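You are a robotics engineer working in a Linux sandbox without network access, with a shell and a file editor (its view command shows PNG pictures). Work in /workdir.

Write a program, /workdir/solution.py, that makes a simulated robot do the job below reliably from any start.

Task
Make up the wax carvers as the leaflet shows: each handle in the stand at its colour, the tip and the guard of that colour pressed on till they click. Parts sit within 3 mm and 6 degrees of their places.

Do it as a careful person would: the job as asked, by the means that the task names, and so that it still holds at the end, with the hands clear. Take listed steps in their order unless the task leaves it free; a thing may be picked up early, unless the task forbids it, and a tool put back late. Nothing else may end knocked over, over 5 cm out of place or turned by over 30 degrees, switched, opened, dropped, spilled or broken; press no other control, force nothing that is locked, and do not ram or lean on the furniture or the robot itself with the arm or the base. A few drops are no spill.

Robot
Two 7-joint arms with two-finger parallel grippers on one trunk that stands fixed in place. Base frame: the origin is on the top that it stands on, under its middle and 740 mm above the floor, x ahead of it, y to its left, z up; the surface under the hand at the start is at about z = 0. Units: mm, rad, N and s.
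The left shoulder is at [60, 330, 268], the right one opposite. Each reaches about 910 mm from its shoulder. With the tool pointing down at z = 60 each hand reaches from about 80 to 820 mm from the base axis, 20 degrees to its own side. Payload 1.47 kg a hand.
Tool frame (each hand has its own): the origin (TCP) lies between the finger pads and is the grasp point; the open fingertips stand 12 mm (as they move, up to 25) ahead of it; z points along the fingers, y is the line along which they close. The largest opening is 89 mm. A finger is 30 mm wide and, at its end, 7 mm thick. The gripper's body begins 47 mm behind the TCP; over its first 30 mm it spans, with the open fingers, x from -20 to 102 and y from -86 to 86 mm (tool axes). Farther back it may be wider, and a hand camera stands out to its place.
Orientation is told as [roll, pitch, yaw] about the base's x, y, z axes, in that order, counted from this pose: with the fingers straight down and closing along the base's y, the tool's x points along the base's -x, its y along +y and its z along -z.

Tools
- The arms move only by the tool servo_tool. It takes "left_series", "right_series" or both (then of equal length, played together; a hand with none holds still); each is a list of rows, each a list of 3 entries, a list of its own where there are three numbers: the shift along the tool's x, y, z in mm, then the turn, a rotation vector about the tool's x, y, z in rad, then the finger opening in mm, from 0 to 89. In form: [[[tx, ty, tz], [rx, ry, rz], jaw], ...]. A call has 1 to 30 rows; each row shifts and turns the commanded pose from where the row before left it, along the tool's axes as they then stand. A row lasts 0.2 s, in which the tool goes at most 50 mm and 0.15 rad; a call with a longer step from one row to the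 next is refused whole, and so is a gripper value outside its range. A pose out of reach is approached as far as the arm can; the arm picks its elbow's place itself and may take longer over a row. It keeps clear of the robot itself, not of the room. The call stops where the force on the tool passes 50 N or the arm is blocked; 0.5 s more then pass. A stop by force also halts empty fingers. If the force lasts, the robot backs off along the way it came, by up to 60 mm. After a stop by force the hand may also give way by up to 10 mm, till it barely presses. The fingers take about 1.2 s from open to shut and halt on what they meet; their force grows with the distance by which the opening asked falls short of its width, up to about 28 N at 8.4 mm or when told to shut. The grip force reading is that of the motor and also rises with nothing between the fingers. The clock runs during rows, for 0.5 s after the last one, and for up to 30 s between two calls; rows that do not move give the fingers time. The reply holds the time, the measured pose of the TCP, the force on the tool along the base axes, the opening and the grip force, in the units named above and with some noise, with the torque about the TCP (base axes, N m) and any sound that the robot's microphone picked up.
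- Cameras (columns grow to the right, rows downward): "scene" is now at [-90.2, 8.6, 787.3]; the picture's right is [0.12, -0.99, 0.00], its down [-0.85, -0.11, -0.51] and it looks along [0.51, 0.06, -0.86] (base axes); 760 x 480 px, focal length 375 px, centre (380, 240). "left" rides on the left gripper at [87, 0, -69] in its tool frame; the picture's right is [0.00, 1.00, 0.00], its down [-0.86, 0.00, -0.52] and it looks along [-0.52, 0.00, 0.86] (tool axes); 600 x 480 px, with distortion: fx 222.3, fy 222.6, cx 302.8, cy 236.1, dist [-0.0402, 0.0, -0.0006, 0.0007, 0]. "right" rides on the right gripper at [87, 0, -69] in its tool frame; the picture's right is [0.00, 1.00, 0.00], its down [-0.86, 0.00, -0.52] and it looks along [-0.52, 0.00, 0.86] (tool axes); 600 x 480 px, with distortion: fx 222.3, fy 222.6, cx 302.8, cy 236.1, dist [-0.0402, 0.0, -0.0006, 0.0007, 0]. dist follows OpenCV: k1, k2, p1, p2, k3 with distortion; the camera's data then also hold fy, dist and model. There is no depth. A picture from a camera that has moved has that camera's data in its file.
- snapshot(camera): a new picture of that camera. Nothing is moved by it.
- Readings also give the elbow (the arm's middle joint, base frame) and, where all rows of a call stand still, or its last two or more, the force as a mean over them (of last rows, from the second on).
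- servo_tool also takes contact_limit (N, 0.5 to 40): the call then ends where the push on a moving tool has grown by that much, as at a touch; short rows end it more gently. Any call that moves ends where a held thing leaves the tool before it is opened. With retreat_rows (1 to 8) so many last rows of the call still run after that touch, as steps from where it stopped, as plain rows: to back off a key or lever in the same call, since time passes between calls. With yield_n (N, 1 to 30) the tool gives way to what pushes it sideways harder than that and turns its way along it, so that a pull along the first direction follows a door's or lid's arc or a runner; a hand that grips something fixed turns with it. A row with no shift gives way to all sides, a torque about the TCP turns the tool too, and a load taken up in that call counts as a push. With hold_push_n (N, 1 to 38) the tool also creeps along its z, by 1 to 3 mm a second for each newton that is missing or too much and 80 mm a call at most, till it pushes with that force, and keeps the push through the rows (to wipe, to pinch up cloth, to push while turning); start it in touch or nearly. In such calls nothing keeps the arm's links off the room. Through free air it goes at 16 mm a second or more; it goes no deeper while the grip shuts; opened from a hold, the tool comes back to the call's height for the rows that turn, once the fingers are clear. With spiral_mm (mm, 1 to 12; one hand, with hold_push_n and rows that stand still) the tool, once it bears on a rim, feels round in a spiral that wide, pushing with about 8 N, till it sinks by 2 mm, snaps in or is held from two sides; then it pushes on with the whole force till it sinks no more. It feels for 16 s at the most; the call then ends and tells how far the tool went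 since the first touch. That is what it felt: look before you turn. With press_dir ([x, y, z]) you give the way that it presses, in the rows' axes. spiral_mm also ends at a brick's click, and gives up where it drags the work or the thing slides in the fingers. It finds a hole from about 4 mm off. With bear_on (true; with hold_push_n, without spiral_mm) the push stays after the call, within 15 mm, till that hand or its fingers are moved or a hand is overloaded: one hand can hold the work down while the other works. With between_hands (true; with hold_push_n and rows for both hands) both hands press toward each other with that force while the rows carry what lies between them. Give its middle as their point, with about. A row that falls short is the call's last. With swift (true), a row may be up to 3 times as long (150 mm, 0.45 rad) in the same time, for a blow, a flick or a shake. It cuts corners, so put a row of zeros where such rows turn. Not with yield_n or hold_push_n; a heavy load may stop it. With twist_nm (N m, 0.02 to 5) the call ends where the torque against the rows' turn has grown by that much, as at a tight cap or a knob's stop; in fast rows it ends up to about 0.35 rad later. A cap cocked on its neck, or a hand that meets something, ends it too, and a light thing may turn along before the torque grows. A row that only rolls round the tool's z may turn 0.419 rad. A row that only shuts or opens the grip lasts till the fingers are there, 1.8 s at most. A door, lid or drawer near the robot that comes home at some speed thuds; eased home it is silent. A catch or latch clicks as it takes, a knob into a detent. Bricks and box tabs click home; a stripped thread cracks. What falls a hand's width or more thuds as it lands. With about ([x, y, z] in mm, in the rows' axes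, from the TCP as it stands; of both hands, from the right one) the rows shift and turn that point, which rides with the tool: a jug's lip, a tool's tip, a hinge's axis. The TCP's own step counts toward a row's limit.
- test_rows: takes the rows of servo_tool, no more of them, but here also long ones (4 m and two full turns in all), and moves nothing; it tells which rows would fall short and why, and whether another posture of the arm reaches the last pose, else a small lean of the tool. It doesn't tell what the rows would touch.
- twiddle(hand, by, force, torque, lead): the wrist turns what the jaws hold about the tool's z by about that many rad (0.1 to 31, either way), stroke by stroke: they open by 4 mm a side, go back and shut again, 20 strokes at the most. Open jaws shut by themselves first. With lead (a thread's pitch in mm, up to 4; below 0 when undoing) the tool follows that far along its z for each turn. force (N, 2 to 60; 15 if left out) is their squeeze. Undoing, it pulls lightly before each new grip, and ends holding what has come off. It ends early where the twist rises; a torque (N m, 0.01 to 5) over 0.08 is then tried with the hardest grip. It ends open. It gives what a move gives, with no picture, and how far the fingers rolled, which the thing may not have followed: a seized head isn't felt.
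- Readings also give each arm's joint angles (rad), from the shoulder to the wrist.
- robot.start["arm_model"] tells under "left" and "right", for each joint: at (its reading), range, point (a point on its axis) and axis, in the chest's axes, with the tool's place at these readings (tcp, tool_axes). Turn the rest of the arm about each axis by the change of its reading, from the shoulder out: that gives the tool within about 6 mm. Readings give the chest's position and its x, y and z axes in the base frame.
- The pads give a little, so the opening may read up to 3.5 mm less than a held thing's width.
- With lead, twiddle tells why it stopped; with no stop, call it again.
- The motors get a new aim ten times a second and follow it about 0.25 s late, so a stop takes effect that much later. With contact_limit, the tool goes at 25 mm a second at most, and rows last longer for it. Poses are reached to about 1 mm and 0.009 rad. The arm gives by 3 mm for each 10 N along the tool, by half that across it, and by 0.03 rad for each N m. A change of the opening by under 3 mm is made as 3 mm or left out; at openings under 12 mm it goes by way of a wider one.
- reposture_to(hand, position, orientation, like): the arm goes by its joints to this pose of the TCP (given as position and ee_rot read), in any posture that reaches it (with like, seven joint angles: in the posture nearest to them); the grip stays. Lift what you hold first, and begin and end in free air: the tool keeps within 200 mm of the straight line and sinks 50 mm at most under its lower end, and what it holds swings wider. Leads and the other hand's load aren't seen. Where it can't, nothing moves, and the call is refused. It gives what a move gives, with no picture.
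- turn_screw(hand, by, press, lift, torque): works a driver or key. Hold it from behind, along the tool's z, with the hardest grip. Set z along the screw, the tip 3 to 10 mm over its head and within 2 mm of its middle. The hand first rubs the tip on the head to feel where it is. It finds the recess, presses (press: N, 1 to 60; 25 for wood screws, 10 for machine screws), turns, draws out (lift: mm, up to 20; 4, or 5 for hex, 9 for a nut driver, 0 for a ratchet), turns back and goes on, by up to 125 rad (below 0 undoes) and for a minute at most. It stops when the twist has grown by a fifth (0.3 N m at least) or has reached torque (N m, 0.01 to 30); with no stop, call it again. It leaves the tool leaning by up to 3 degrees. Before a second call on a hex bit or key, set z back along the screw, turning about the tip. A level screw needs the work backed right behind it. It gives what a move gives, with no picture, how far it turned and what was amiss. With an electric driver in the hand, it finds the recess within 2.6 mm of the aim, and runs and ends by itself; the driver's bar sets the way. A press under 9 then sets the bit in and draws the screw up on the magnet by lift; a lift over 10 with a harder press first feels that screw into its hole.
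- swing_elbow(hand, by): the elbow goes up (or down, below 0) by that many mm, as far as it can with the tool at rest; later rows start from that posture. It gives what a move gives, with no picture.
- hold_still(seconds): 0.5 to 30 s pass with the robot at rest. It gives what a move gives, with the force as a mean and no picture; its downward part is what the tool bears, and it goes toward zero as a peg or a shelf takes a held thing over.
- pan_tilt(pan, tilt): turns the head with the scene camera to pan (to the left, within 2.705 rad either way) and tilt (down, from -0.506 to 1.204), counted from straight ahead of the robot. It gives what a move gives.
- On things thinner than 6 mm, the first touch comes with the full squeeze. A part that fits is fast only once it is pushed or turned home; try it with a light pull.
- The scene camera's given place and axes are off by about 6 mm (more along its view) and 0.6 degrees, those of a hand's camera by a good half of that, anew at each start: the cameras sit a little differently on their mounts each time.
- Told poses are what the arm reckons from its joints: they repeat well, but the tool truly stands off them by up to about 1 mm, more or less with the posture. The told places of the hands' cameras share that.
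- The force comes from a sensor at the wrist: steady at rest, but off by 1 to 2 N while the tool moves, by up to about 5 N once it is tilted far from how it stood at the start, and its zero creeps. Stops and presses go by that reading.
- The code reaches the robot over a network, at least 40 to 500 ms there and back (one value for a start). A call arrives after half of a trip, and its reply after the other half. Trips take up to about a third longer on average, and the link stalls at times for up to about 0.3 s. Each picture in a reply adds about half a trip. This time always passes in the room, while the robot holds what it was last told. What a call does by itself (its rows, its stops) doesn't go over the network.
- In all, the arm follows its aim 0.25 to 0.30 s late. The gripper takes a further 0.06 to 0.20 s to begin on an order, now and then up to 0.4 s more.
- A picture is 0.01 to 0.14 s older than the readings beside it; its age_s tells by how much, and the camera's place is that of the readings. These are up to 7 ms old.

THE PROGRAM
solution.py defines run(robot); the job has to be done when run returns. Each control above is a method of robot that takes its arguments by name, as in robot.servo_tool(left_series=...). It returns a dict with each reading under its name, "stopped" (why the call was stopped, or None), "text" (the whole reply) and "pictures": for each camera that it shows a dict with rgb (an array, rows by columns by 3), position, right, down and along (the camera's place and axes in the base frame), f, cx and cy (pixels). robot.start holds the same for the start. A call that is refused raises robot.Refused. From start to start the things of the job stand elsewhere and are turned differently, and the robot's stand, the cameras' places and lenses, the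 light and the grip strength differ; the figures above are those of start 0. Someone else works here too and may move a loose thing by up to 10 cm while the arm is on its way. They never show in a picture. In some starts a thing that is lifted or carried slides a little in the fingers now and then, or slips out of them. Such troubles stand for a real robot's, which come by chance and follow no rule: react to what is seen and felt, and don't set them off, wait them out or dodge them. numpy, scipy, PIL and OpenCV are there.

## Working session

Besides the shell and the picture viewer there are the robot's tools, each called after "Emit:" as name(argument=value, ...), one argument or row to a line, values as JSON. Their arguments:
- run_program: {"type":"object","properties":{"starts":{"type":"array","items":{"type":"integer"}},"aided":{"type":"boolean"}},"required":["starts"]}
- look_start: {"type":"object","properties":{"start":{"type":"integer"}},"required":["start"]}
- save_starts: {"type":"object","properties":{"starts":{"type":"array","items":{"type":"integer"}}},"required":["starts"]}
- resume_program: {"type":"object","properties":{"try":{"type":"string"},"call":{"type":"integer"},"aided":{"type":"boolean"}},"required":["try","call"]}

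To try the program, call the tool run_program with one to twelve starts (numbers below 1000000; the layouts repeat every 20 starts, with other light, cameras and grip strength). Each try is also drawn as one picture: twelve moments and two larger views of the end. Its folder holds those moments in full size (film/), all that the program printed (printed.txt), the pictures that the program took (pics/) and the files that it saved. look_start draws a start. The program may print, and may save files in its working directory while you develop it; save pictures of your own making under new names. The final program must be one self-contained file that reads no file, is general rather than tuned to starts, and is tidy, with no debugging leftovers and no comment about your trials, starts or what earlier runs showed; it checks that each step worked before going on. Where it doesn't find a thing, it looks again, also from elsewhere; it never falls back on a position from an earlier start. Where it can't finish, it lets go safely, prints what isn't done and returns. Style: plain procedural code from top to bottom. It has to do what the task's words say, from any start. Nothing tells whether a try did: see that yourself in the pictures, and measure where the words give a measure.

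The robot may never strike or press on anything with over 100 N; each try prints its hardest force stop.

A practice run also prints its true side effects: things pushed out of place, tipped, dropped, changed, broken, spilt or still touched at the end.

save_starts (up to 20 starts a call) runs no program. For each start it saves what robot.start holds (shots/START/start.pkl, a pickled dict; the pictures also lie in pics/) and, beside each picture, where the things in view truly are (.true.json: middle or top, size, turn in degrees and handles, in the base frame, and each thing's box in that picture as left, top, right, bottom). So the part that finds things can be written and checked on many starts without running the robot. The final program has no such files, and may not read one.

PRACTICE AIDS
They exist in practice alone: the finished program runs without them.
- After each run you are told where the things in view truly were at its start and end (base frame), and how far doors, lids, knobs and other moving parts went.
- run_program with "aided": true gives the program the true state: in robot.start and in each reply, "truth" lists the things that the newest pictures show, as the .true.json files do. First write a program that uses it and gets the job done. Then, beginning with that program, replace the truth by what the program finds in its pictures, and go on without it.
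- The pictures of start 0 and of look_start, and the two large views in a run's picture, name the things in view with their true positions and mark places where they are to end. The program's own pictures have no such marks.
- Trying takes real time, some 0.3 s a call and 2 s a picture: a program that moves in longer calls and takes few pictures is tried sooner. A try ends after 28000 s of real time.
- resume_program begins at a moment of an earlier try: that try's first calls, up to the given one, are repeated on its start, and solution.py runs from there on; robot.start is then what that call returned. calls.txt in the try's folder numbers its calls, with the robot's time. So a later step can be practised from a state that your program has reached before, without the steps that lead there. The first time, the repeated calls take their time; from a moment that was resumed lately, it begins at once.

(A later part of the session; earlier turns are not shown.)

```bash
cd /workdir && ls -la . src dev runs && wc -l src/*.py && cat src/10_head.py src/15_parts.py src/20_arm.py
```

```text
.:
total 68
drwxr-xr-x  8 agent agent  4096 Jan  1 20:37 .
drwxr-xr-x 22 root  root   4096 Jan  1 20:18 ..
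drwxr-xr-x  2 agent agent  4096 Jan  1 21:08 dev
drwxr-xr-x  2 agent agent  4096 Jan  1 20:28 pics
drwxr-xr-x 26 agent agent  4096 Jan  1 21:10 runs
drwxr-xr-x 42 agent agent  4096 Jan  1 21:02 shots
-rw-r--r--  1 agent agent 36030 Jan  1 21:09 solution.py
drwxr-xr-x  2 agent agent  4096 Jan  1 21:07 src
drwxr-xr-x  3 agent agent  4096 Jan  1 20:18 start0

dev:
total 84
drwxr-xr-x 2 agent agent 4096 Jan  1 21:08 .
drwxr-xr-x 8 agent agent 4096 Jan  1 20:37 ..
-rw-r--r-- 1 agent agent 1361 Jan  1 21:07 aid.py
-rw-r--r-- 1 agent agent 3221 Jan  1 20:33 base.py
-rw-r--r-- 1 agent agent 2143 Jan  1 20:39 exp1.py
-rw-r--r-- 1 agent agent 2570 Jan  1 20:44 exp2.py
-rw-r--r-- 1 agent agent 1514 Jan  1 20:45 exp3.py
-rw-r--r-- 1 agent agent 1128 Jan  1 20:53 exp4.py
-rw-r--r-- 1 agent agent 1404 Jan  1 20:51 exp5.py
-rw-r--r-- 1 agent agent  955 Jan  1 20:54 exp6.py
-rw-r--r-- 1 agent agent 1672 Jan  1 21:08 exp7.py
-rw-r--r-- 1 agent agent 2896 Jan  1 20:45 explib.py
-rw-r--r-- 1 agent agent 2146 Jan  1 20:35 geo.py
-rw-r--r-- 1 agent agent 1252 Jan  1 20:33 kin.py
-rw-r--r-- 1 agent agent  428 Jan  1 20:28 mont.py
-rw-r--r-- 1 agent agent  853 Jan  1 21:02 off.py
-rw-r--r-- 1 agent agent 2287 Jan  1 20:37 t_arm.py
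-rw-r--r-- 1 agent agent  904 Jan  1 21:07 t_cal.py
-rw-r--r-- 1 agent agent  502 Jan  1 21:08 t_park.py
-rw-r--r-- 1 agent agent  732 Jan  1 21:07 t_room.py
-rw-r--r-- 1 agent agent 2002 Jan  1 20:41 t_stand.py

runs:
total 104
drwxr-xr-x 26 agent agent 4096 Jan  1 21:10 .
drwxr-xr-x  8 agent agent 4096 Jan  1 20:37 ..
drwxr-xr-x  4 agent agent 4096 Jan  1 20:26 002_start0
drwxr-xr-x  4 agent agent 4096 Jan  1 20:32 003_start0
drwxr-xr-x  4 agent agent 4096 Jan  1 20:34 004_start2
drwxr-xr-x  4 agent agent 4096 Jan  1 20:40 005_start0
drwxr-xr-x  4 agent agent 4096 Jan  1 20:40 005_start1
drwxr-xr-x  4 agent agent 4096 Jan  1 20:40 005_start16
drwxr-xr-x  4 agent agent 4096 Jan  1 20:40 005_start6
drwxr-xr-x  4 agent agent 4096 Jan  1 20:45 006_start1
drwxr-xr-x  4 agent agent 4096 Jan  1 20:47 007_start1
drwxr-xr-x  4 agent agent 4096 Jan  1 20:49 008_start1
drwxr-xr-x  4 agent agent 4096 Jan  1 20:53 009_start1
drwxr-xr-x  3 agent agent 4096 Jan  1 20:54 010_start1
drwxr-xr-x  3 agent agent 4096 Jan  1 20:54 011_start1
drwxr-xr-x  4 agent agent 4096 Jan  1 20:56 012_start1
drwxr-xr-x  4 agent agent 4096 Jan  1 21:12 014_start20
drwxr-xr-x  4 agent agent 4096 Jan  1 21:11 014_start21
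drwxr-xr-x  4 agent agent 4096 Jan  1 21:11 014_start22
drwxr-xr-x  4 agent agent 4096 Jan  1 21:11 014_start23
drwxr-xr-x  4 agent agent 4096 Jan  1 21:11 014_start24
drwxr-xr-x  4 agent agent 4096 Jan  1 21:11 014_start25
drwxr-xr-x  4 agent agent 4096 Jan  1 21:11 014_start26
drwxr-xr-x  4 agent agent 4096 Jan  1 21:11 014_start27
drwxr-xr-x  4 agent agent 4096 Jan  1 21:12 014_start28
drwxr-xr-x  4 agent agent 4096 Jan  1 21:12 014_start29

src:
total 52
drwxr-xr-x 2 agent agent 4096 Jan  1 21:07 .
drwxr-xr-x 8 agent agent 4096 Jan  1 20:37 ..
-rw-r--r-- 1 agent agent 3346 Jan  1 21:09 10_head.py
-rw-r--r-- 1 agent agent  983 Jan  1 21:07 15_parts.py
-rw-r--r-- 1 agent agent 7783 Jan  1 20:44 20_arm.py
-rw-r--r-- 1 agent agent 8275 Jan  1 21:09 30_move.py
-rw-r--r-- 1 agent agent 6033 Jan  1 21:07 40_see.py
-rw-r--r-- 1 agent agent 6577 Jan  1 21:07 50_room.py
   90 src/10_head.py
   17 src/15_parts.py
  130 src/20_arm.py
  174 src/30_move.py
  110 src/40_see.py
  112 src/50_room.py
  633 total
"""Makes up the wax carvers: handles into the stand, then the tips, then the guards.

Parts that lie are picked from above by one hand and passed to the other, which takes them end on.
Every part is set in with an upright hand, guided by the hand cameras and by touch.
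Lengths are in mm and places in the base frame, unless a name or a comment says otherwise.
"""
import cv2
import numpy as np
from scipy import ndimage
from scipy.optimize import least_squares, linear_sum_assignment
from scipy.spatial.transform import Rotation

HANDS = ("left", "right")
OTHER = {"left": "right", "right": "left"}
X, Y, Z = np.eye(3)
TOOL_DOWN = np.diag([-1.0, 1.0, -1.0])
DICE = np.random.default_rng(0)

link = {}      # the robot and its newest reply
arms = {}      # for each hand: its model, commanded pose, camera mount and load
world = {}     # what has been found in the room


# ---------------------------------------------------------------- geometry

def unit(v):
    v = np.asarray(v, float)
    return v / np.maximum(np.linalg.norm(v, axis=-1, keepdims=True), 1e-12)


def turn(rotvec):
    return Rotation.from_rotvec(rotvec).as_matrix()


def turn_between(a, b):
    """Rotation vector that takes the frame a to the frame b, in the base's axes."""
    return Rotation.from_matrix(b @ a.T).as_rotvec()


def heading(angle):
    return np.array([np.cos(angle), np.sin(angle), 0.0])


def frame(x, z):
    """Axes, as columns, with this z and with x as near to the given one as it can be."""
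    z = unit(z)
    x = unit(x - z * (x @ z))
    return np.column_stack([x, np.cross(z, x), z])


def across(axis):
    """Two directions square to an axis and to each other."""
    return frame(np.eye(3)[np.argmin(np.abs(axis))], axis).T[:2]


def beads(a, b, radius, step=None):
    """A rod from a to b as a row of balls [x, y, z, radius]."""
    a, b = np.asarray(a, float), np.asarray(b, float)
    count = int(np.ceil(np.linalg.norm(b - a) / (step or 0.8 * radius))) + 1
    return np.column_stack([np.linspace(a, b, count), np.full(count, radius)])


def placed(balls, position, axes):
    return np.column_stack([balls[:, :3] @ axes.T + position, balls[:, 3]])


def block(middle, angle, length, width, top):
    """An upright box as its faces [normal, offset]; its length lies along the heading."""
    normals = np.array([heading(angle), -heading(angle), heading(angle + np.pi / 2), -heading(angle + np.pi / 2), Z])
    reach = np.array([length / 2, length / 2, width / 2, width / 2, top])
    return np.column_stack([normals, normals[:, :2] @ np.asarray(middle)[:2] + reach])


def gap_to_solids(balls, solids):
    """Least gap between balls (..., n, 4) and convex solids."""
    gap = np.full(balls.shape[:-2], 1e3)
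    for faces in solids:
        outside = (balls[..., :3] @ faces[:, :3].T - faces[:, 3]).max(-1)
        gap = np.minimum(gap, (outside - balls[..., 3]).min(-1))
    return gap


def gap_to_balls(balls, others):
    """Least gap between balls (..., n, 4) and other balls (..., m, 4)."""
    if others.shape[-2] == 0:
        return np.full(balls.shape[:-2], 1e3)
    a, b = balls[..., :3], others[..., :3]
    square = (a * a).sum(-1)[..., :, None] + (b * b).sum(-1)[..., None, :] - 2 * a @ np.swapaxes(b, -1, -2)
    return (np.sqrt(np.maximum(square, 0)) - balls[..., :, None, 3] - others[..., None, :, 3]).min((-1, -2))


# ---------------------------------------------------------------- the parts

COLOURS = ("red", "brown", "yellow", "blue", "purple")
# Each part as round lengths (from, to, radius, look), counted along its axis from its foot.
SHAPES = {"handle": ((0, 85, 6.5, "paint"), (85, 97, 5.0, "brass")),
          "tip": ((0, 11, 1.5, "steel"), (11, 25, 5.0, "paint"), (25, 54, 3.0, "steel")),
          "guard": ((0, 34, 8.0, "paint"), (34, 58, 8.0, "clear"), (58, 63, 8.0, "paint"))}
STAND_TOP, HOLE_PITCH, DOT_OFFSET = 44.0, 48.0, 18.0
LEAFLET_WIDTH, LEAFLET_HEIGHT, LEAFLET_LEAN = 420.0, 270.0, np.radians(24)


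def part_balls(part, foot=None, axis=None):
    foot, axis = (part["foot"], part["axis"]) if foot is None else (foot, axis)
    return np.vstack([beads(foot + (low + min(radius, (high - low) / 2) * 0.6) * axis, foot + (high - min(radius, (high - low) / 2) * 0.6) * axis,
                            radius, max(radius, 4)) for low, high, radius, _ in SHAPES[part["kind"]]])


# ---------------------------------------------------------------- the robot's shape and postures

# Rods (joints before it, one end, other end, radius) of the left arm with all joints at zero, from its shoulder.
ARM_RODS = [(0, (0, 0, -240), (0, 0, -110), 48), (1, (0, 0, -100), (0, 15, 0), 50),
            (2, (0, 0, 0), (0, -85, 0), 48), (2, (0, -85, 0), (0, -85, 125), 48), (2, (0, -85, 125), (0, 0, 125), 48),
            (3, (0, 0, 150), (10, -10, 290), 48), (3, (10, -10, 290), (52, 0, 293), 48),
            (4, (52, 0, 293), (52, 75, 293), 45), (4, (52, 75, 293), (-25, 75, 400), 42),
            (4, (-25, 75, 400), (-25, 0, 400), 42), (4, (-25, 0, 400), (-25, 0, 520), 42),
            (5, (-25, 0, 520), (-25, 55, 635), 40), (6, (-25, 0, 635), (-101, 0, 625), 44),
            (6, (-101, 0, 625), (-101, 0, 710), 42)]
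CAMERA_POST = np.vstack([beads((0, 0, 110), (-150, 0, 720), 28), beads((0, 0, 0), (0, 0, 50), 50)]
                        + [beads((-100, side, 97), (62, side, 97), 17) for side in (-20, 0, 20)])
FINGER_REACH = 25.0


def finger_balls(jaw):
    """The two fingers and their links, in the tool's axes."""
    half, back = jaw / 2, 13 * (jaw / 89) ** 2.5
    rods = [beads((-11.5, half + 3.5, z - back), (11.5, half + 3.5, z - back), 3.5, 4) for z in (21.5, 16.5)]
    rods += [beads((-9, half + 6.5, z - back), (9, half + 6.5, z - back), 6.5, 6) for z in (9, 0, -9)]
    rods += [beads((x, half + 13, -20 - back), (x, 0.4 * half + 16, -44), 9) for x in (-6, 6)]
    rods.append(beads((0, half + 15, -22 - back), (0, 0.85 * half + 45, -44 - 2 * back), 8))
    one = np.vstack(rods)
    return np.vstack([one, one * [1, -1, 1, 1]])


def palm_balls():
    """The gripper's body with its camera, in the tool's axes."""
    rods = [beads((x, -40, -59), (x, 40, -59), 13) for x in (-11, 11)]
    rods += [beads((0, -24, z), (0, 24, z), radius) for z, radius in ((-80, 31), (-105, 35), (-130, 38))]
    rods += [beads((40, 0, -120), (85, 0, -90), 9), beads((95, -4, -83), (95, 4, -83), 20),
             beads((-40, 0, -92), (-40, 0, -112), 23)]
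    return np.vstack(rods)


def read_arm_model(hand):
    """Turns the told joint axes back to the zero posture, from which all others are reckoned."""
    start = link["robot"].start
    told = start["arm_model"][hand]
    axes, shift = np.eye(3), np.array([0, 0, start["chest position"][2]], float)
    points, directions = [], []
    for point, axis, angle in zip(told["point"], told["axis"], told["at"]):
        points.append(axes @ point + shift)
        directions.append(np.round(axes @ axis))
        undo = turn(-angle * unit(axes @ axis))
        axes, shift = undo @ axes, undo @ (shift - points[-1]) + points[-1]
    mirror = np.array([1, np.sign(points[0][1]), 1])
    rods = [beads(points[0] + mirror * a, points[0] + mirror * b, radius, radius) for _, a, b, radius in ARM_RODS]
    arms[hand] = {"points": np.array(points), "directions": np.array(directions), "range": np.array(told["range"]),
                  "tcp": axes @ told["tcp"] + shift, "tool": np.round(axes @ np.array(told["tool_axes"]).T),
                  "balls": np.vstack(rods), "owner": np.repeat([rod[0] for rod in ARM_RODS], [len(r) for r in rods]),
                  "load": np.zeros((0, 4))}


def link_frames(hand, postures):
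    """How each link is turned and shifted from the zero posture; postures has a row of seven angles each."""
    arm = arms[hand]
    axes, shifts = [np.tile(np.eye(3), (len(postures), 1, 1))], [np.zeros((len(postures), 3))]
    for point, direction, angles in zip(arm["points"], arm["directions"], np.transpose(postures)):
        axes.append(axes[-1] @ turn(angles[:, None] * direction))
        shifts.append(shifts[-1] + (axes[-2] - axes[-1]) @ point)
    return np.stack(axes, 1), np.stack(shifts, 1)


def postures_for(hand, position, axes):
    """The family of postures that give a tool pose, taken along the last joint's angle."""
    arm = arms[hand]
    shoulder, sense = arm["points"][0], arm["directions"][0, 2]
    upper, fore = arm["points"][3] - shoulder, arm["points"][5] - arm["points"][3]
    q7 = np.arange(-2.95, 2.96, 0.04)
    wrist_axes = axes @ arm["tool"].T @ turn(-sense * q7[:, None] * Z)
    reach = position - wrist_axes @ (arm["tcp"] - arm["points"][5]) - shoulder
    bend = ((reach ** 2).sum(1) - upper @ upper - fore @ fore) / (2 * np.linalg.norm(upper) * np.linalg.norm(fore))
    q4 = np.arccos(np.clip(bend, -1, 1)) + np.arctan2(upper[0], upper[2]) - np.arctan2(fore[0], fore[2])
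    elbow = turn(q4[:, None] * Y)
    line, line_zero, hinge = unit(reach), unit(upper + elbow @ fore), wrist_axes @ Y
    along = (line_zero * (elbow @ Z)).sum(1)
    side_zero = unit(elbow @ Z - along[:, None] * line_zero)
    tip = (line * hinge).sum(1)
    first = unit(hinge - tip[:, None] * line)
    share = -along * tip / np.sqrt(np.maximum((1 - along ** 2) * (1 - tip ** 2), 1e-12))
    solved = (np.abs(bend) < 0.995) & (np.abs(share) < 1)
    found = []
    for sign in (1, -1):
        side = share[:, None] * first + sign * np.sqrt(np.maximum(1 - share ** 2, 0))[:, None] * np.cross(line, first)
        ball = np.stack([line, side, np.cross(line, side)], 2) @ np.stack([line_zero, side_zero, np.cross(line_zero, side_zero)], 1)
        rest = np.swapaxes(ball @ elbow, 1, 2) @ wrist_axes
        q5, q6 = sense * np.arctan2(-rest[:, 0, 1], rest[:, 1, 1]), np.arctan2(-rest[:, 2, 0], rest[:, 2, 2])
        for flip in (1, -1):
            q1 = sense * np.arctan2(flip * ball[:, 1, 2], flip * ball[:, 0, 2])
            q2 = flip * np.arccos(np.clip(ball[:, 2, 2], -1, 1))
            q3 = sense * np.arctan2(flip * ball[:, 2, 1], -flip * ball[:, 2, 0])
            found.append(np.column_stack([q1, q2, q3, q4, q5, q6, q7])[solved])
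    found = np.vstack(found)
    return found[within_range(hand, found) & (np.abs(found[:, [0, 2, 4]]) < [2.4, 2.0, 1.7]).all(1)]


def within_range(hand, postures, margin=0.07):
    limits = arms[hand]["range"]
    return ((postures > limits[:, 0] + margin) & (postures < limits[:, 1] - margin)).all(1)


def follow(hand, posture, position, axes):
    """The postures that the arm passes on a straight move of its tool; None if it can't get there."""
    arm, passed = arms[hand], [np.array(posture, float)]
    for _ in range(120):
        turns, shifts = (part[0] for part in link_frames(hand, passed[-1][None]))
        tcp = turns[7] @ arm["tcp"] + shifts[7]
        error = np.r_[(position - tcp) / 200, turn_between(turns[7] @ arm["tool"], axes)]
        if np.linalg.norm(error) < 0.004:
            return np.array(passed) if within_range(hand, np.array(passed), 0.03).all() else None
        directions = np.einsum("nij,nj->ni", turns[:7], arm["directions"])
        levers = tcp - np.einsum("nij,nj->ni", turns[:7], arm["points"]) - shifts[:7]
        jacobian = np.vstack([np.cross(directions, levers).T / 200, directions.T])
        step = jacobian.T @ np.linalg.solve(jacobian @ jacobian.T + 1e-4 * np.eye(6), error)
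        passed.append(passed[-1] + step * min(1, 0.08 / np.abs(step).max()))
    return None


def arm_balls(hand, postures, jaw):
    """The balls of the arm's links, and those of its hand with the load, in each posture."""
    arm = arms[hand]
    turns, shifts = link_frames(hand, postures)
    links = np.einsum("nkij,kj->nki", turns[:, arm["owner"]], arm["balls"][:, :3]) + shifts[:, arm["owner"]]
    gripper = placed(np.vstack([palm_balls(), finger_balls(jaw)[::3], arm["load"]]), arm["tcp"], arm["tool"])
    carried = gripper[:, :3] @ np.swapaxes(turns[:, 7], 1, 2) + shifts[:, 7, None]
    return tuple(np.concatenate([centres, np.broadcast_to(radii[:, None], centres.shape[:2] + (1,))], 2)
                 for centres, radii in ((links, arm["balls"][:, 3]), (carried, gripper[:, 3])))
```

```bash
cd /workdir && cat src/30_move.py src/40_see.py
```

```text
# ---------------------------------------------------------------- planning and making moves

def command(name, **arguments):
    """Calls the robot; keeps its readings and whether it heard a click."""
    reply = getattr(link["robot"], name)(**arguments)
    if "left_position" in reply:
        link["reply"] = reply
    return reply


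def measured_pose(hand):
    reply = link["reply"]
    return np.array(reply[hand + "_position"], float), Rotation.from_euler("xyz", reply[hand + "_ee_rot"]).as_matrix() @ TOOL_DOWN


def posture(hand):
    return np.array(link["reply"][hand + "_joint angles"], float)


def pose_of(hand, angles):
    turns, shifts = link_frames(hand, np.array([angles]))
    return turns[0, 7] @ arms[hand]["tcp"] + shifts[0, 7], turns[0, 7] @ arms[hand]["tool"]


def thing_gap(balls, but=None):
    """Least gap between balls (..., n, 4) and the room with everything in it, but for one part."""
    parts = [part_balls(part) for part in world["parts"].values() if part is not but and "foot" in part and not part.get("hand")]
    return np.minimum(gap_to_solids(balls, world["solids"].values()), gap_to_balls(balls, np.vstack([np.zeros((0, 4))] + parts)))


def body_gap(hand, postures, jaw, other=None):
    """Least gap of an arm to the room and to the rest of the robot; the hand's gap to the things is left out."""
    links, gripper = arm_balls(hand, postures, jaw)
    owner = arms[hand]["owner"]
    rest = other if other is not None else np.hstack(arm_balls(OTHER[hand], posture(OTHER[hand])[None], arms[OTHER[hand]]["jaw"]))[0]
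    swinging = np.concatenate([links[:, owner >= 2], gripper], 1)
    outer = np.concatenate([links[:, owner >= 5], gripper], 1)
    return np.minimum.reduce([thing_gap(links[:, owner >= 2]), gap_to_balls(swinging, CAMERA_POST),
                              gap_to_balls(swinging, rest), gap_to_balls(outer, links[:, owner <= 2])])


def plan_posture(hand, poses, jaw=None, other=None, least=8.0):
    """A posture at the first pose from which straight moves lead clear through all the others; else None."""
    jaw = arms[hand]["jaw"] if jaw is None else jaw
    options = postures_for(hand, *poses[-1])
    if len(options) == 0:
        return None
    options = options[::1 + len(options) // 50]
    gaps = body_gap(hand, options, jaw, other)
    cost = (np.maximum(45 - gaps, 0) / 15) ** 2 + 0.5 * (options[:, [2, 4]] ** 2).sum(1) + 0.1 * np.abs(options - posture(hand)).sum(1)
    cost += 20 * np.maximum(options[:, 3] - 2.98, 0) + 2 * np.maximum(0.35 - np.abs(options[:, 5]), 0)
    for index in [i for i in np.argsort(cost) if gaps[i] > least][:12:2]:
        passed = options[index][None]
        for pose in poses[-2::-1]:
            onward = follow(hand, passed[-1], *pose)
            if onward is None:
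                break
            passed = np.vstack([passed, onward])
        else:
            if body_gap(hand, passed, jaw, other).min() > least and within_range(hand, passed[-1:])[0]:
                return passed[-1]
    return None


def sweep_is_clear(hand, a, b):
    """Whether the way by the joints from a to b leaves room enough; near its ends, no more is asked for than there is."""
    span = np.abs(b - a).max()
    share = np.linspace(0, 1, int(span / 0.07) + 3)
    postures, jaw = a + share[:, None] * (b - a), arms[hand]["jaw"]
    gaps = np.minimum(body_gap(hand, postures, jaw), thing_gap(arm_balls(hand, postures, jaw)[1]))
    asked = np.minimum(np.minimum(gaps[0] + 12 * span * share, gaps[-1] + 12 * span * (1 - share)) - 2, 20)
    return gaps[-1] > 3 and (gaps >= asked).all()


def route(hand, goal):
    """Postures to pass on the way to the goal posture, or None."""
    start = posture(hand)
    if sweep_is_clear(hand, start, goal):
        return [goal]
    raised = [follow(hand, end, pose_of(hand, end)[0] + rise * Z, pose_of(hand, end)[1]) for rise in (50, 120) for end in (start, goal)]
    vias = [passed[-1] for passed in raised if passed is not None]
    vias += [np.array([swing, lean, 0, bend, 0, np.pi - lean - bend, (start[6] + goal[6]) / 2])
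             for swing in ((start[0] + goal[0]) / 2, start[0], goal[0], 0.0) for lean, bend in ((-0.5, 2.0), (-0.7, 2.3), (-0.2, 1.6), (-0.7, 1.6))]
    vias += list(start + DICE.uniform(0, 1, (40, 7)) * (goal - start) + DICE.normal(0, 0.25, (40, 7)))
    vias, jaw = np.array(vias), arms[hand]["jaw"]
    vias = vias[within_range(hand, vias) & (np.minimum(body_gap(hand, vias, jaw), thing_gap(arm_balls(hand, vias, jaw)[1])) > 22)]
    vias = vias[np.argsort(np.linalg.norm(vias - start, axis=1) + np.linalg.norm(vias - goal, axis=1))]
    outs, ins = [], []
    for via in vias:
        leaves, arrives = sweep_is_clear(hand, start, via), sweep_is_clear(hand, via, goal)
        if leaves and arrives:
            return [via, goal]
        outs, ins = outs + [via] * bool(leaves), ins + [via] * bool(arrives)
    return next(([a, b, goal] for a in outs[:6] for b in ins[:6] if sweep_is_clear(hand, a, b)), None)


def go_to_posture(hand, goal):
    """Returns False, without a move, if there is no clear way."""
    way = None if goal is None else route(hand, goal)
    if way is None:
        return False
    arms[hand]["parked"] = False
    refusals = 0
    while way:
        position, axes = pose_of(hand, way[0])
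        try:
            reply = command("reposture_to", hand=hand, position=position.tolist(), like=way[0].tolist(),
                            orientation=Rotation.from_matrix(axes @ TOOL_DOWN).as_euler("xyz").tolist())
        except link["robot"].Refused as refusal:
            refusals += 1
            if refusals > 8:
                raise RuntimeError(f"the {hand} arm can't go there: {refusal}")
            if refusals % 3 == 0:
                way.insert(0, (posture(hand) + way[0]) / 2)
            continue
        way.pop(0)
        arms[hand]["aim"] = measured_pose(hand) if reply["stopped"] else (position, axes)
        if reply["stopped"]:
            raise RuntimeError(f"the {hand} arm was {reply['stopped']}")
    return True


def travel(hand, poses):
    """Goes to the first pose, in a posture from which straight moves lead on through the others. Returns whether it could."""
    return go_to_posture(hand, plan_posture(hand, poses))


def park(hand):
    """Raises an arm on its own side, out of the other's way and out of the head camera's view."""
    if not arms[hand].get("parked"):
        if not go_to_posture(hand, np.array([-0.1, -0.55, 0, 1.75, 0, 1.9, 0])):
            raise RuntimeError(f"the {hand} arm has no clear way up")
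        arms[hand]["parked"] = True


def outward(hand, place):
    """The heading from an arm's foot to a place."""
    return np.arctan2(*(place - arms[hand]["points"][0])[1::-1])


def hand_balls(hand, pose, jaw=None):
    return placed(np.vstack([palm_balls(), finger_balls(arms[hand]["jaw"] if jaw is None else jaw), arms[hand]["load"]]), *pose)


def rows_between(start, goal, jaw, step):
    (position, axes), (target, target_axes) = start, goal
    rotvec = axes.T @ turn_between(axes, target_axes)
    count = int(np.ceil(max(np.linalg.norm(target - position) / step, np.linalg.norm(rotvec) / 0.12, 1)))
    return [[((axes @ turn(rotvec * i / count)).T @ (target - position) / count).tolist(), (rotvec / count).tolist(), float(jaw)]
            for i in range(count)]


def glide(hand, position, axes=None, step=30.0, **options):
    """Moves the tool in a straight line. Returns why it stopped short, or None; a stop is a failure unless it was asked for."""
    arm = arms[hand]
    goal = (np.asarray(position, float), arm["aim"][1] if axes is None else axes)
    rows = rows_between(arm["aim"], goal, arm["jaw"], step)
    arm["parked"] = False
    for first in range(0, len(rows), 30):
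        reply = command("servo_tool", **{hand + "_series": rows[first:first + 30]}, **options)
        if reply["stopped"]:
            arm["aim"] = measured_pose(hand)
            if not options:
                raise RuntimeError(f"the {hand} hand was {reply['stopped']}")
            return reply["stopped"]
    arm["aim"] = goal
    return None


def set_jaw(hand, jaw):
    arms[hand]["jaw"] = float(jaw)
    return command("servo_tool", **{hand + "_series": [[[0, 0, 0], [0, 0, 0], float(jaw)]]})[hand + "_width"]



# ---------------------------------------------------------------- pictures

TABLE_TINT = np.array([-0.15, 0.0, -0.34])   # log of the table's colour against its green
CAMERA_AT, CAMERA_AIM = np.array([87.0, 0.0, -69.0]), np.array([-0.37, 0.0, 0.93])   # in the tool's axes; the aim clears the fingers
# Hue in linear light (degrees), how far from it still counts, and the least saturation.
LOOKS = {"red": (1, 6.5, 0.3), "brown": (13, 6, 0.33), "wood": (26.5, 7, 0.33), "yellow": (37, 5.5, 0.66),
         "brass": (34, 9, 0.66), "table": (100, 42, 0.13), "blue": (222, 22, 0.33), "purple": (272, 26, 0.3)}


def develop(camera, picture):
    """A picture with its colours balanced on the table and its camera's place corrected."""
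    rgb = cv2.GaussianBlur(picture["rgb"].astype(np.float32), (0, 0), 0.6) + 1
    tint = np.log(rgb[::4, ::4] / rgb[::4, ::4, 1:2]).reshape(-1, 3)
    table = (tint[:, 0] < 0) & (tint[:, 2] < -0.15) & (tint.sum(1) < -0.3) & (rgb[::4, ::4, 1].ravel() > 50)
    if table.mean() > 0.1:
        world["casts"].setdefault(camera, []).append(TABLE_TINT - np.median(tint[table], axis=0))
    rgb *= np.exp(np.median(world["casts"].get(camera, [np.zeros(3)]), axis=0))
    view = {"camera": camera, "rgb": rgb, "shares": {}, "lens": np.array(picture.get("dist", np.zeros(5)), float),
            "hue": cv2.cvtColor((rgb / 255) ** 2.2 * 255, cv2.COLOR_RGB2HSV)[..., 0], "saturation": 1 - rgb.min(2) / rgb.max(2),
            "matrix": np.array([[picture["f"], 0, picture["cx"]], [0, picture.get("fy", picture["f"]), picture["cy"]], [0, 0, 1]]),
            "told": (np.array(picture["position"], float),
                     Rotation.from_matrix(np.column_stack([picture[k] for k in ("right", "down", "along")])).as_matrix())}
    return remounted(view, world["mounts"].get(camera, np.zeros(6)))


def remounted(view, mount):
    """The view with its camera shifted and turned on its mount (in the camera's own axes)."""
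    position, axes = view["told"]
    return dict(view, position=position + axes @ mount[:3], axes=axes @ turn(mount[3:]))


def snap(camera):
    return develop(camera, command("snapshot", camera=camera)["pictures"][camera])


def look_at(hand, place, distance, swing=0.0, lean=0.0):
    """A hand's picture of a place, or None. At no swing the camera is on the far side; with lean it looks more steeply down."""
    for further, change in [(further, change) for change in (0, 0.4, -0.4, 0.9, -0.9, 1.5, -1.5) for further in (0, 50, 110)]:
        for slant in (lean, 0.0, -0.35):
            axes = frame(heading(outward(hand, place) + swing + change), -Z) @ turn(slant * Y)
            pose = (place - axes @ ((distance + further) * CAMERA_AIM + CAMERA_AT), axes)
            if thing_gap(hand_balls(hand, pose)) > 22 and travel(hand, [pose]):
                return snap(hand)
    return None


def share(view, look):
    """For each pixel, from 0 to 1, how well it has that look."""
    if look not in view["shares"]:
        hue, spread, least = LOOKS[look]
        off = ((view["hue"] - hue + 180) % 360 - 180) / spread
        view["shares"][look] = (np.clip(2.5 - 2 * np.abs(off), 0, 1) * np.clip((view["saturation"] - least) / 0.14 + 0.5, 0, 1)
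                                * np.clip(view["rgb"].max(2) / 10 - 1.2, 0, 1))
    return view["shares"][look]


def project(view, points):
    """Pixels of points; those behind the camera or far beside it land outside the picture."""
    local = (np.asarray(points, float) - view["position"]) @ view["axes"]
    depth = np.maximum(local[..., 2], np.hypot(local[..., 0], local[..., 1]) / 2.4 + 1e-6)
    x, y = local[..., 0] / depth, local[..., 1] / depth
    k1, k2, p1, p2, k3 = view["lens"]
    r2 = x * x + y * y
    gain = 1 + r2 * (k1 + r2 * (k2 + r2 * k3))
    bent = np.stack([x * gain + 2 * p1 * x * y + p2 * (r2 + 2 * x * x), y * gain + p1 * (r2 + 2 * y * y) + 2 * p2 * x * y], -1)
    return bent * np.diag(view["matrix"])[:2] + view["matrix"][:2, 2]


def sight_lines(view, pixels):
    flat = cv2.undistortPoints(np.ascontiguousarray(pixels, float).reshape(-1, 1, 2), view["matrix"], view["lens"])[:, 0]
    return unit(np.column_stack([flat, np.ones(len(flat))]) @ view["axes"].T)


def on_level(view, pixels, z):
    """Where the sight lines through pixels meet a level plane."""
    lines = sight_lines(view, pixels)
    return view["position"] + lines * (z - view["position"][2]) / np.minimum(lines[:, 2:], -1e-3)


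def sample(view, image, points):
    """An image of the view's size, read where it shows a table of points (rows, columns, 3)."""
    return cv2.remap(image, project(view, points).astype(np.float32), None, cv2.INTER_LINEAR)


def level_grid(middle, reach, z, cell):
    """Points on a level plane round a middle; rows go along x and columns along y."""
    x, y = (middle[i] + cell * np.arange(-int(side / cell), int(side / cell) + 1) for i, side in enumerate(np.broadcast_to(reach, 2)))
    return np.stack(np.broadcast_arrays(x[:, None], y[None], float(z)), -1)


def best_match(evidence, grid, angles, reach, pattern, favour=0.0):
    """Slides and turns a pattern(along, aside) of weights over a level map; returns the best score, place and angle."""
    offsets = level_grid((0, 0), reach, 0, grid[1, 0, 0] - grid[0, 0, 0])
    best = (-np.inf, None, None)
    for angle in angles:
        weights = pattern(offsets @ heading(angle), offsets @ heading(angle + np.pi / 2))
        weights = weights / np.where(weights > 0, weights[weights > 0].sum(), -weights[weights < 0].sum())
        scores = cv2.filter2D(evidence.astype(np.float32), -1, weights.astype(np.float32), borderType=cv2.BORDER_CONSTANT) + favour
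        if scores.max() > best[0]:
            best = (scores.max(), grid[np.unravel_index(scores.argmax(), scores.shape)], angle)
    return best


def slab_pattern(length, width, rim):
    def pattern(along, aside):
        outside = np.maximum(np.abs(along) - length / 2, np.abs(aside) - width / 2)
        return np.clip(-outside, -1, 1) * (outside < rim)
    return pattern
```

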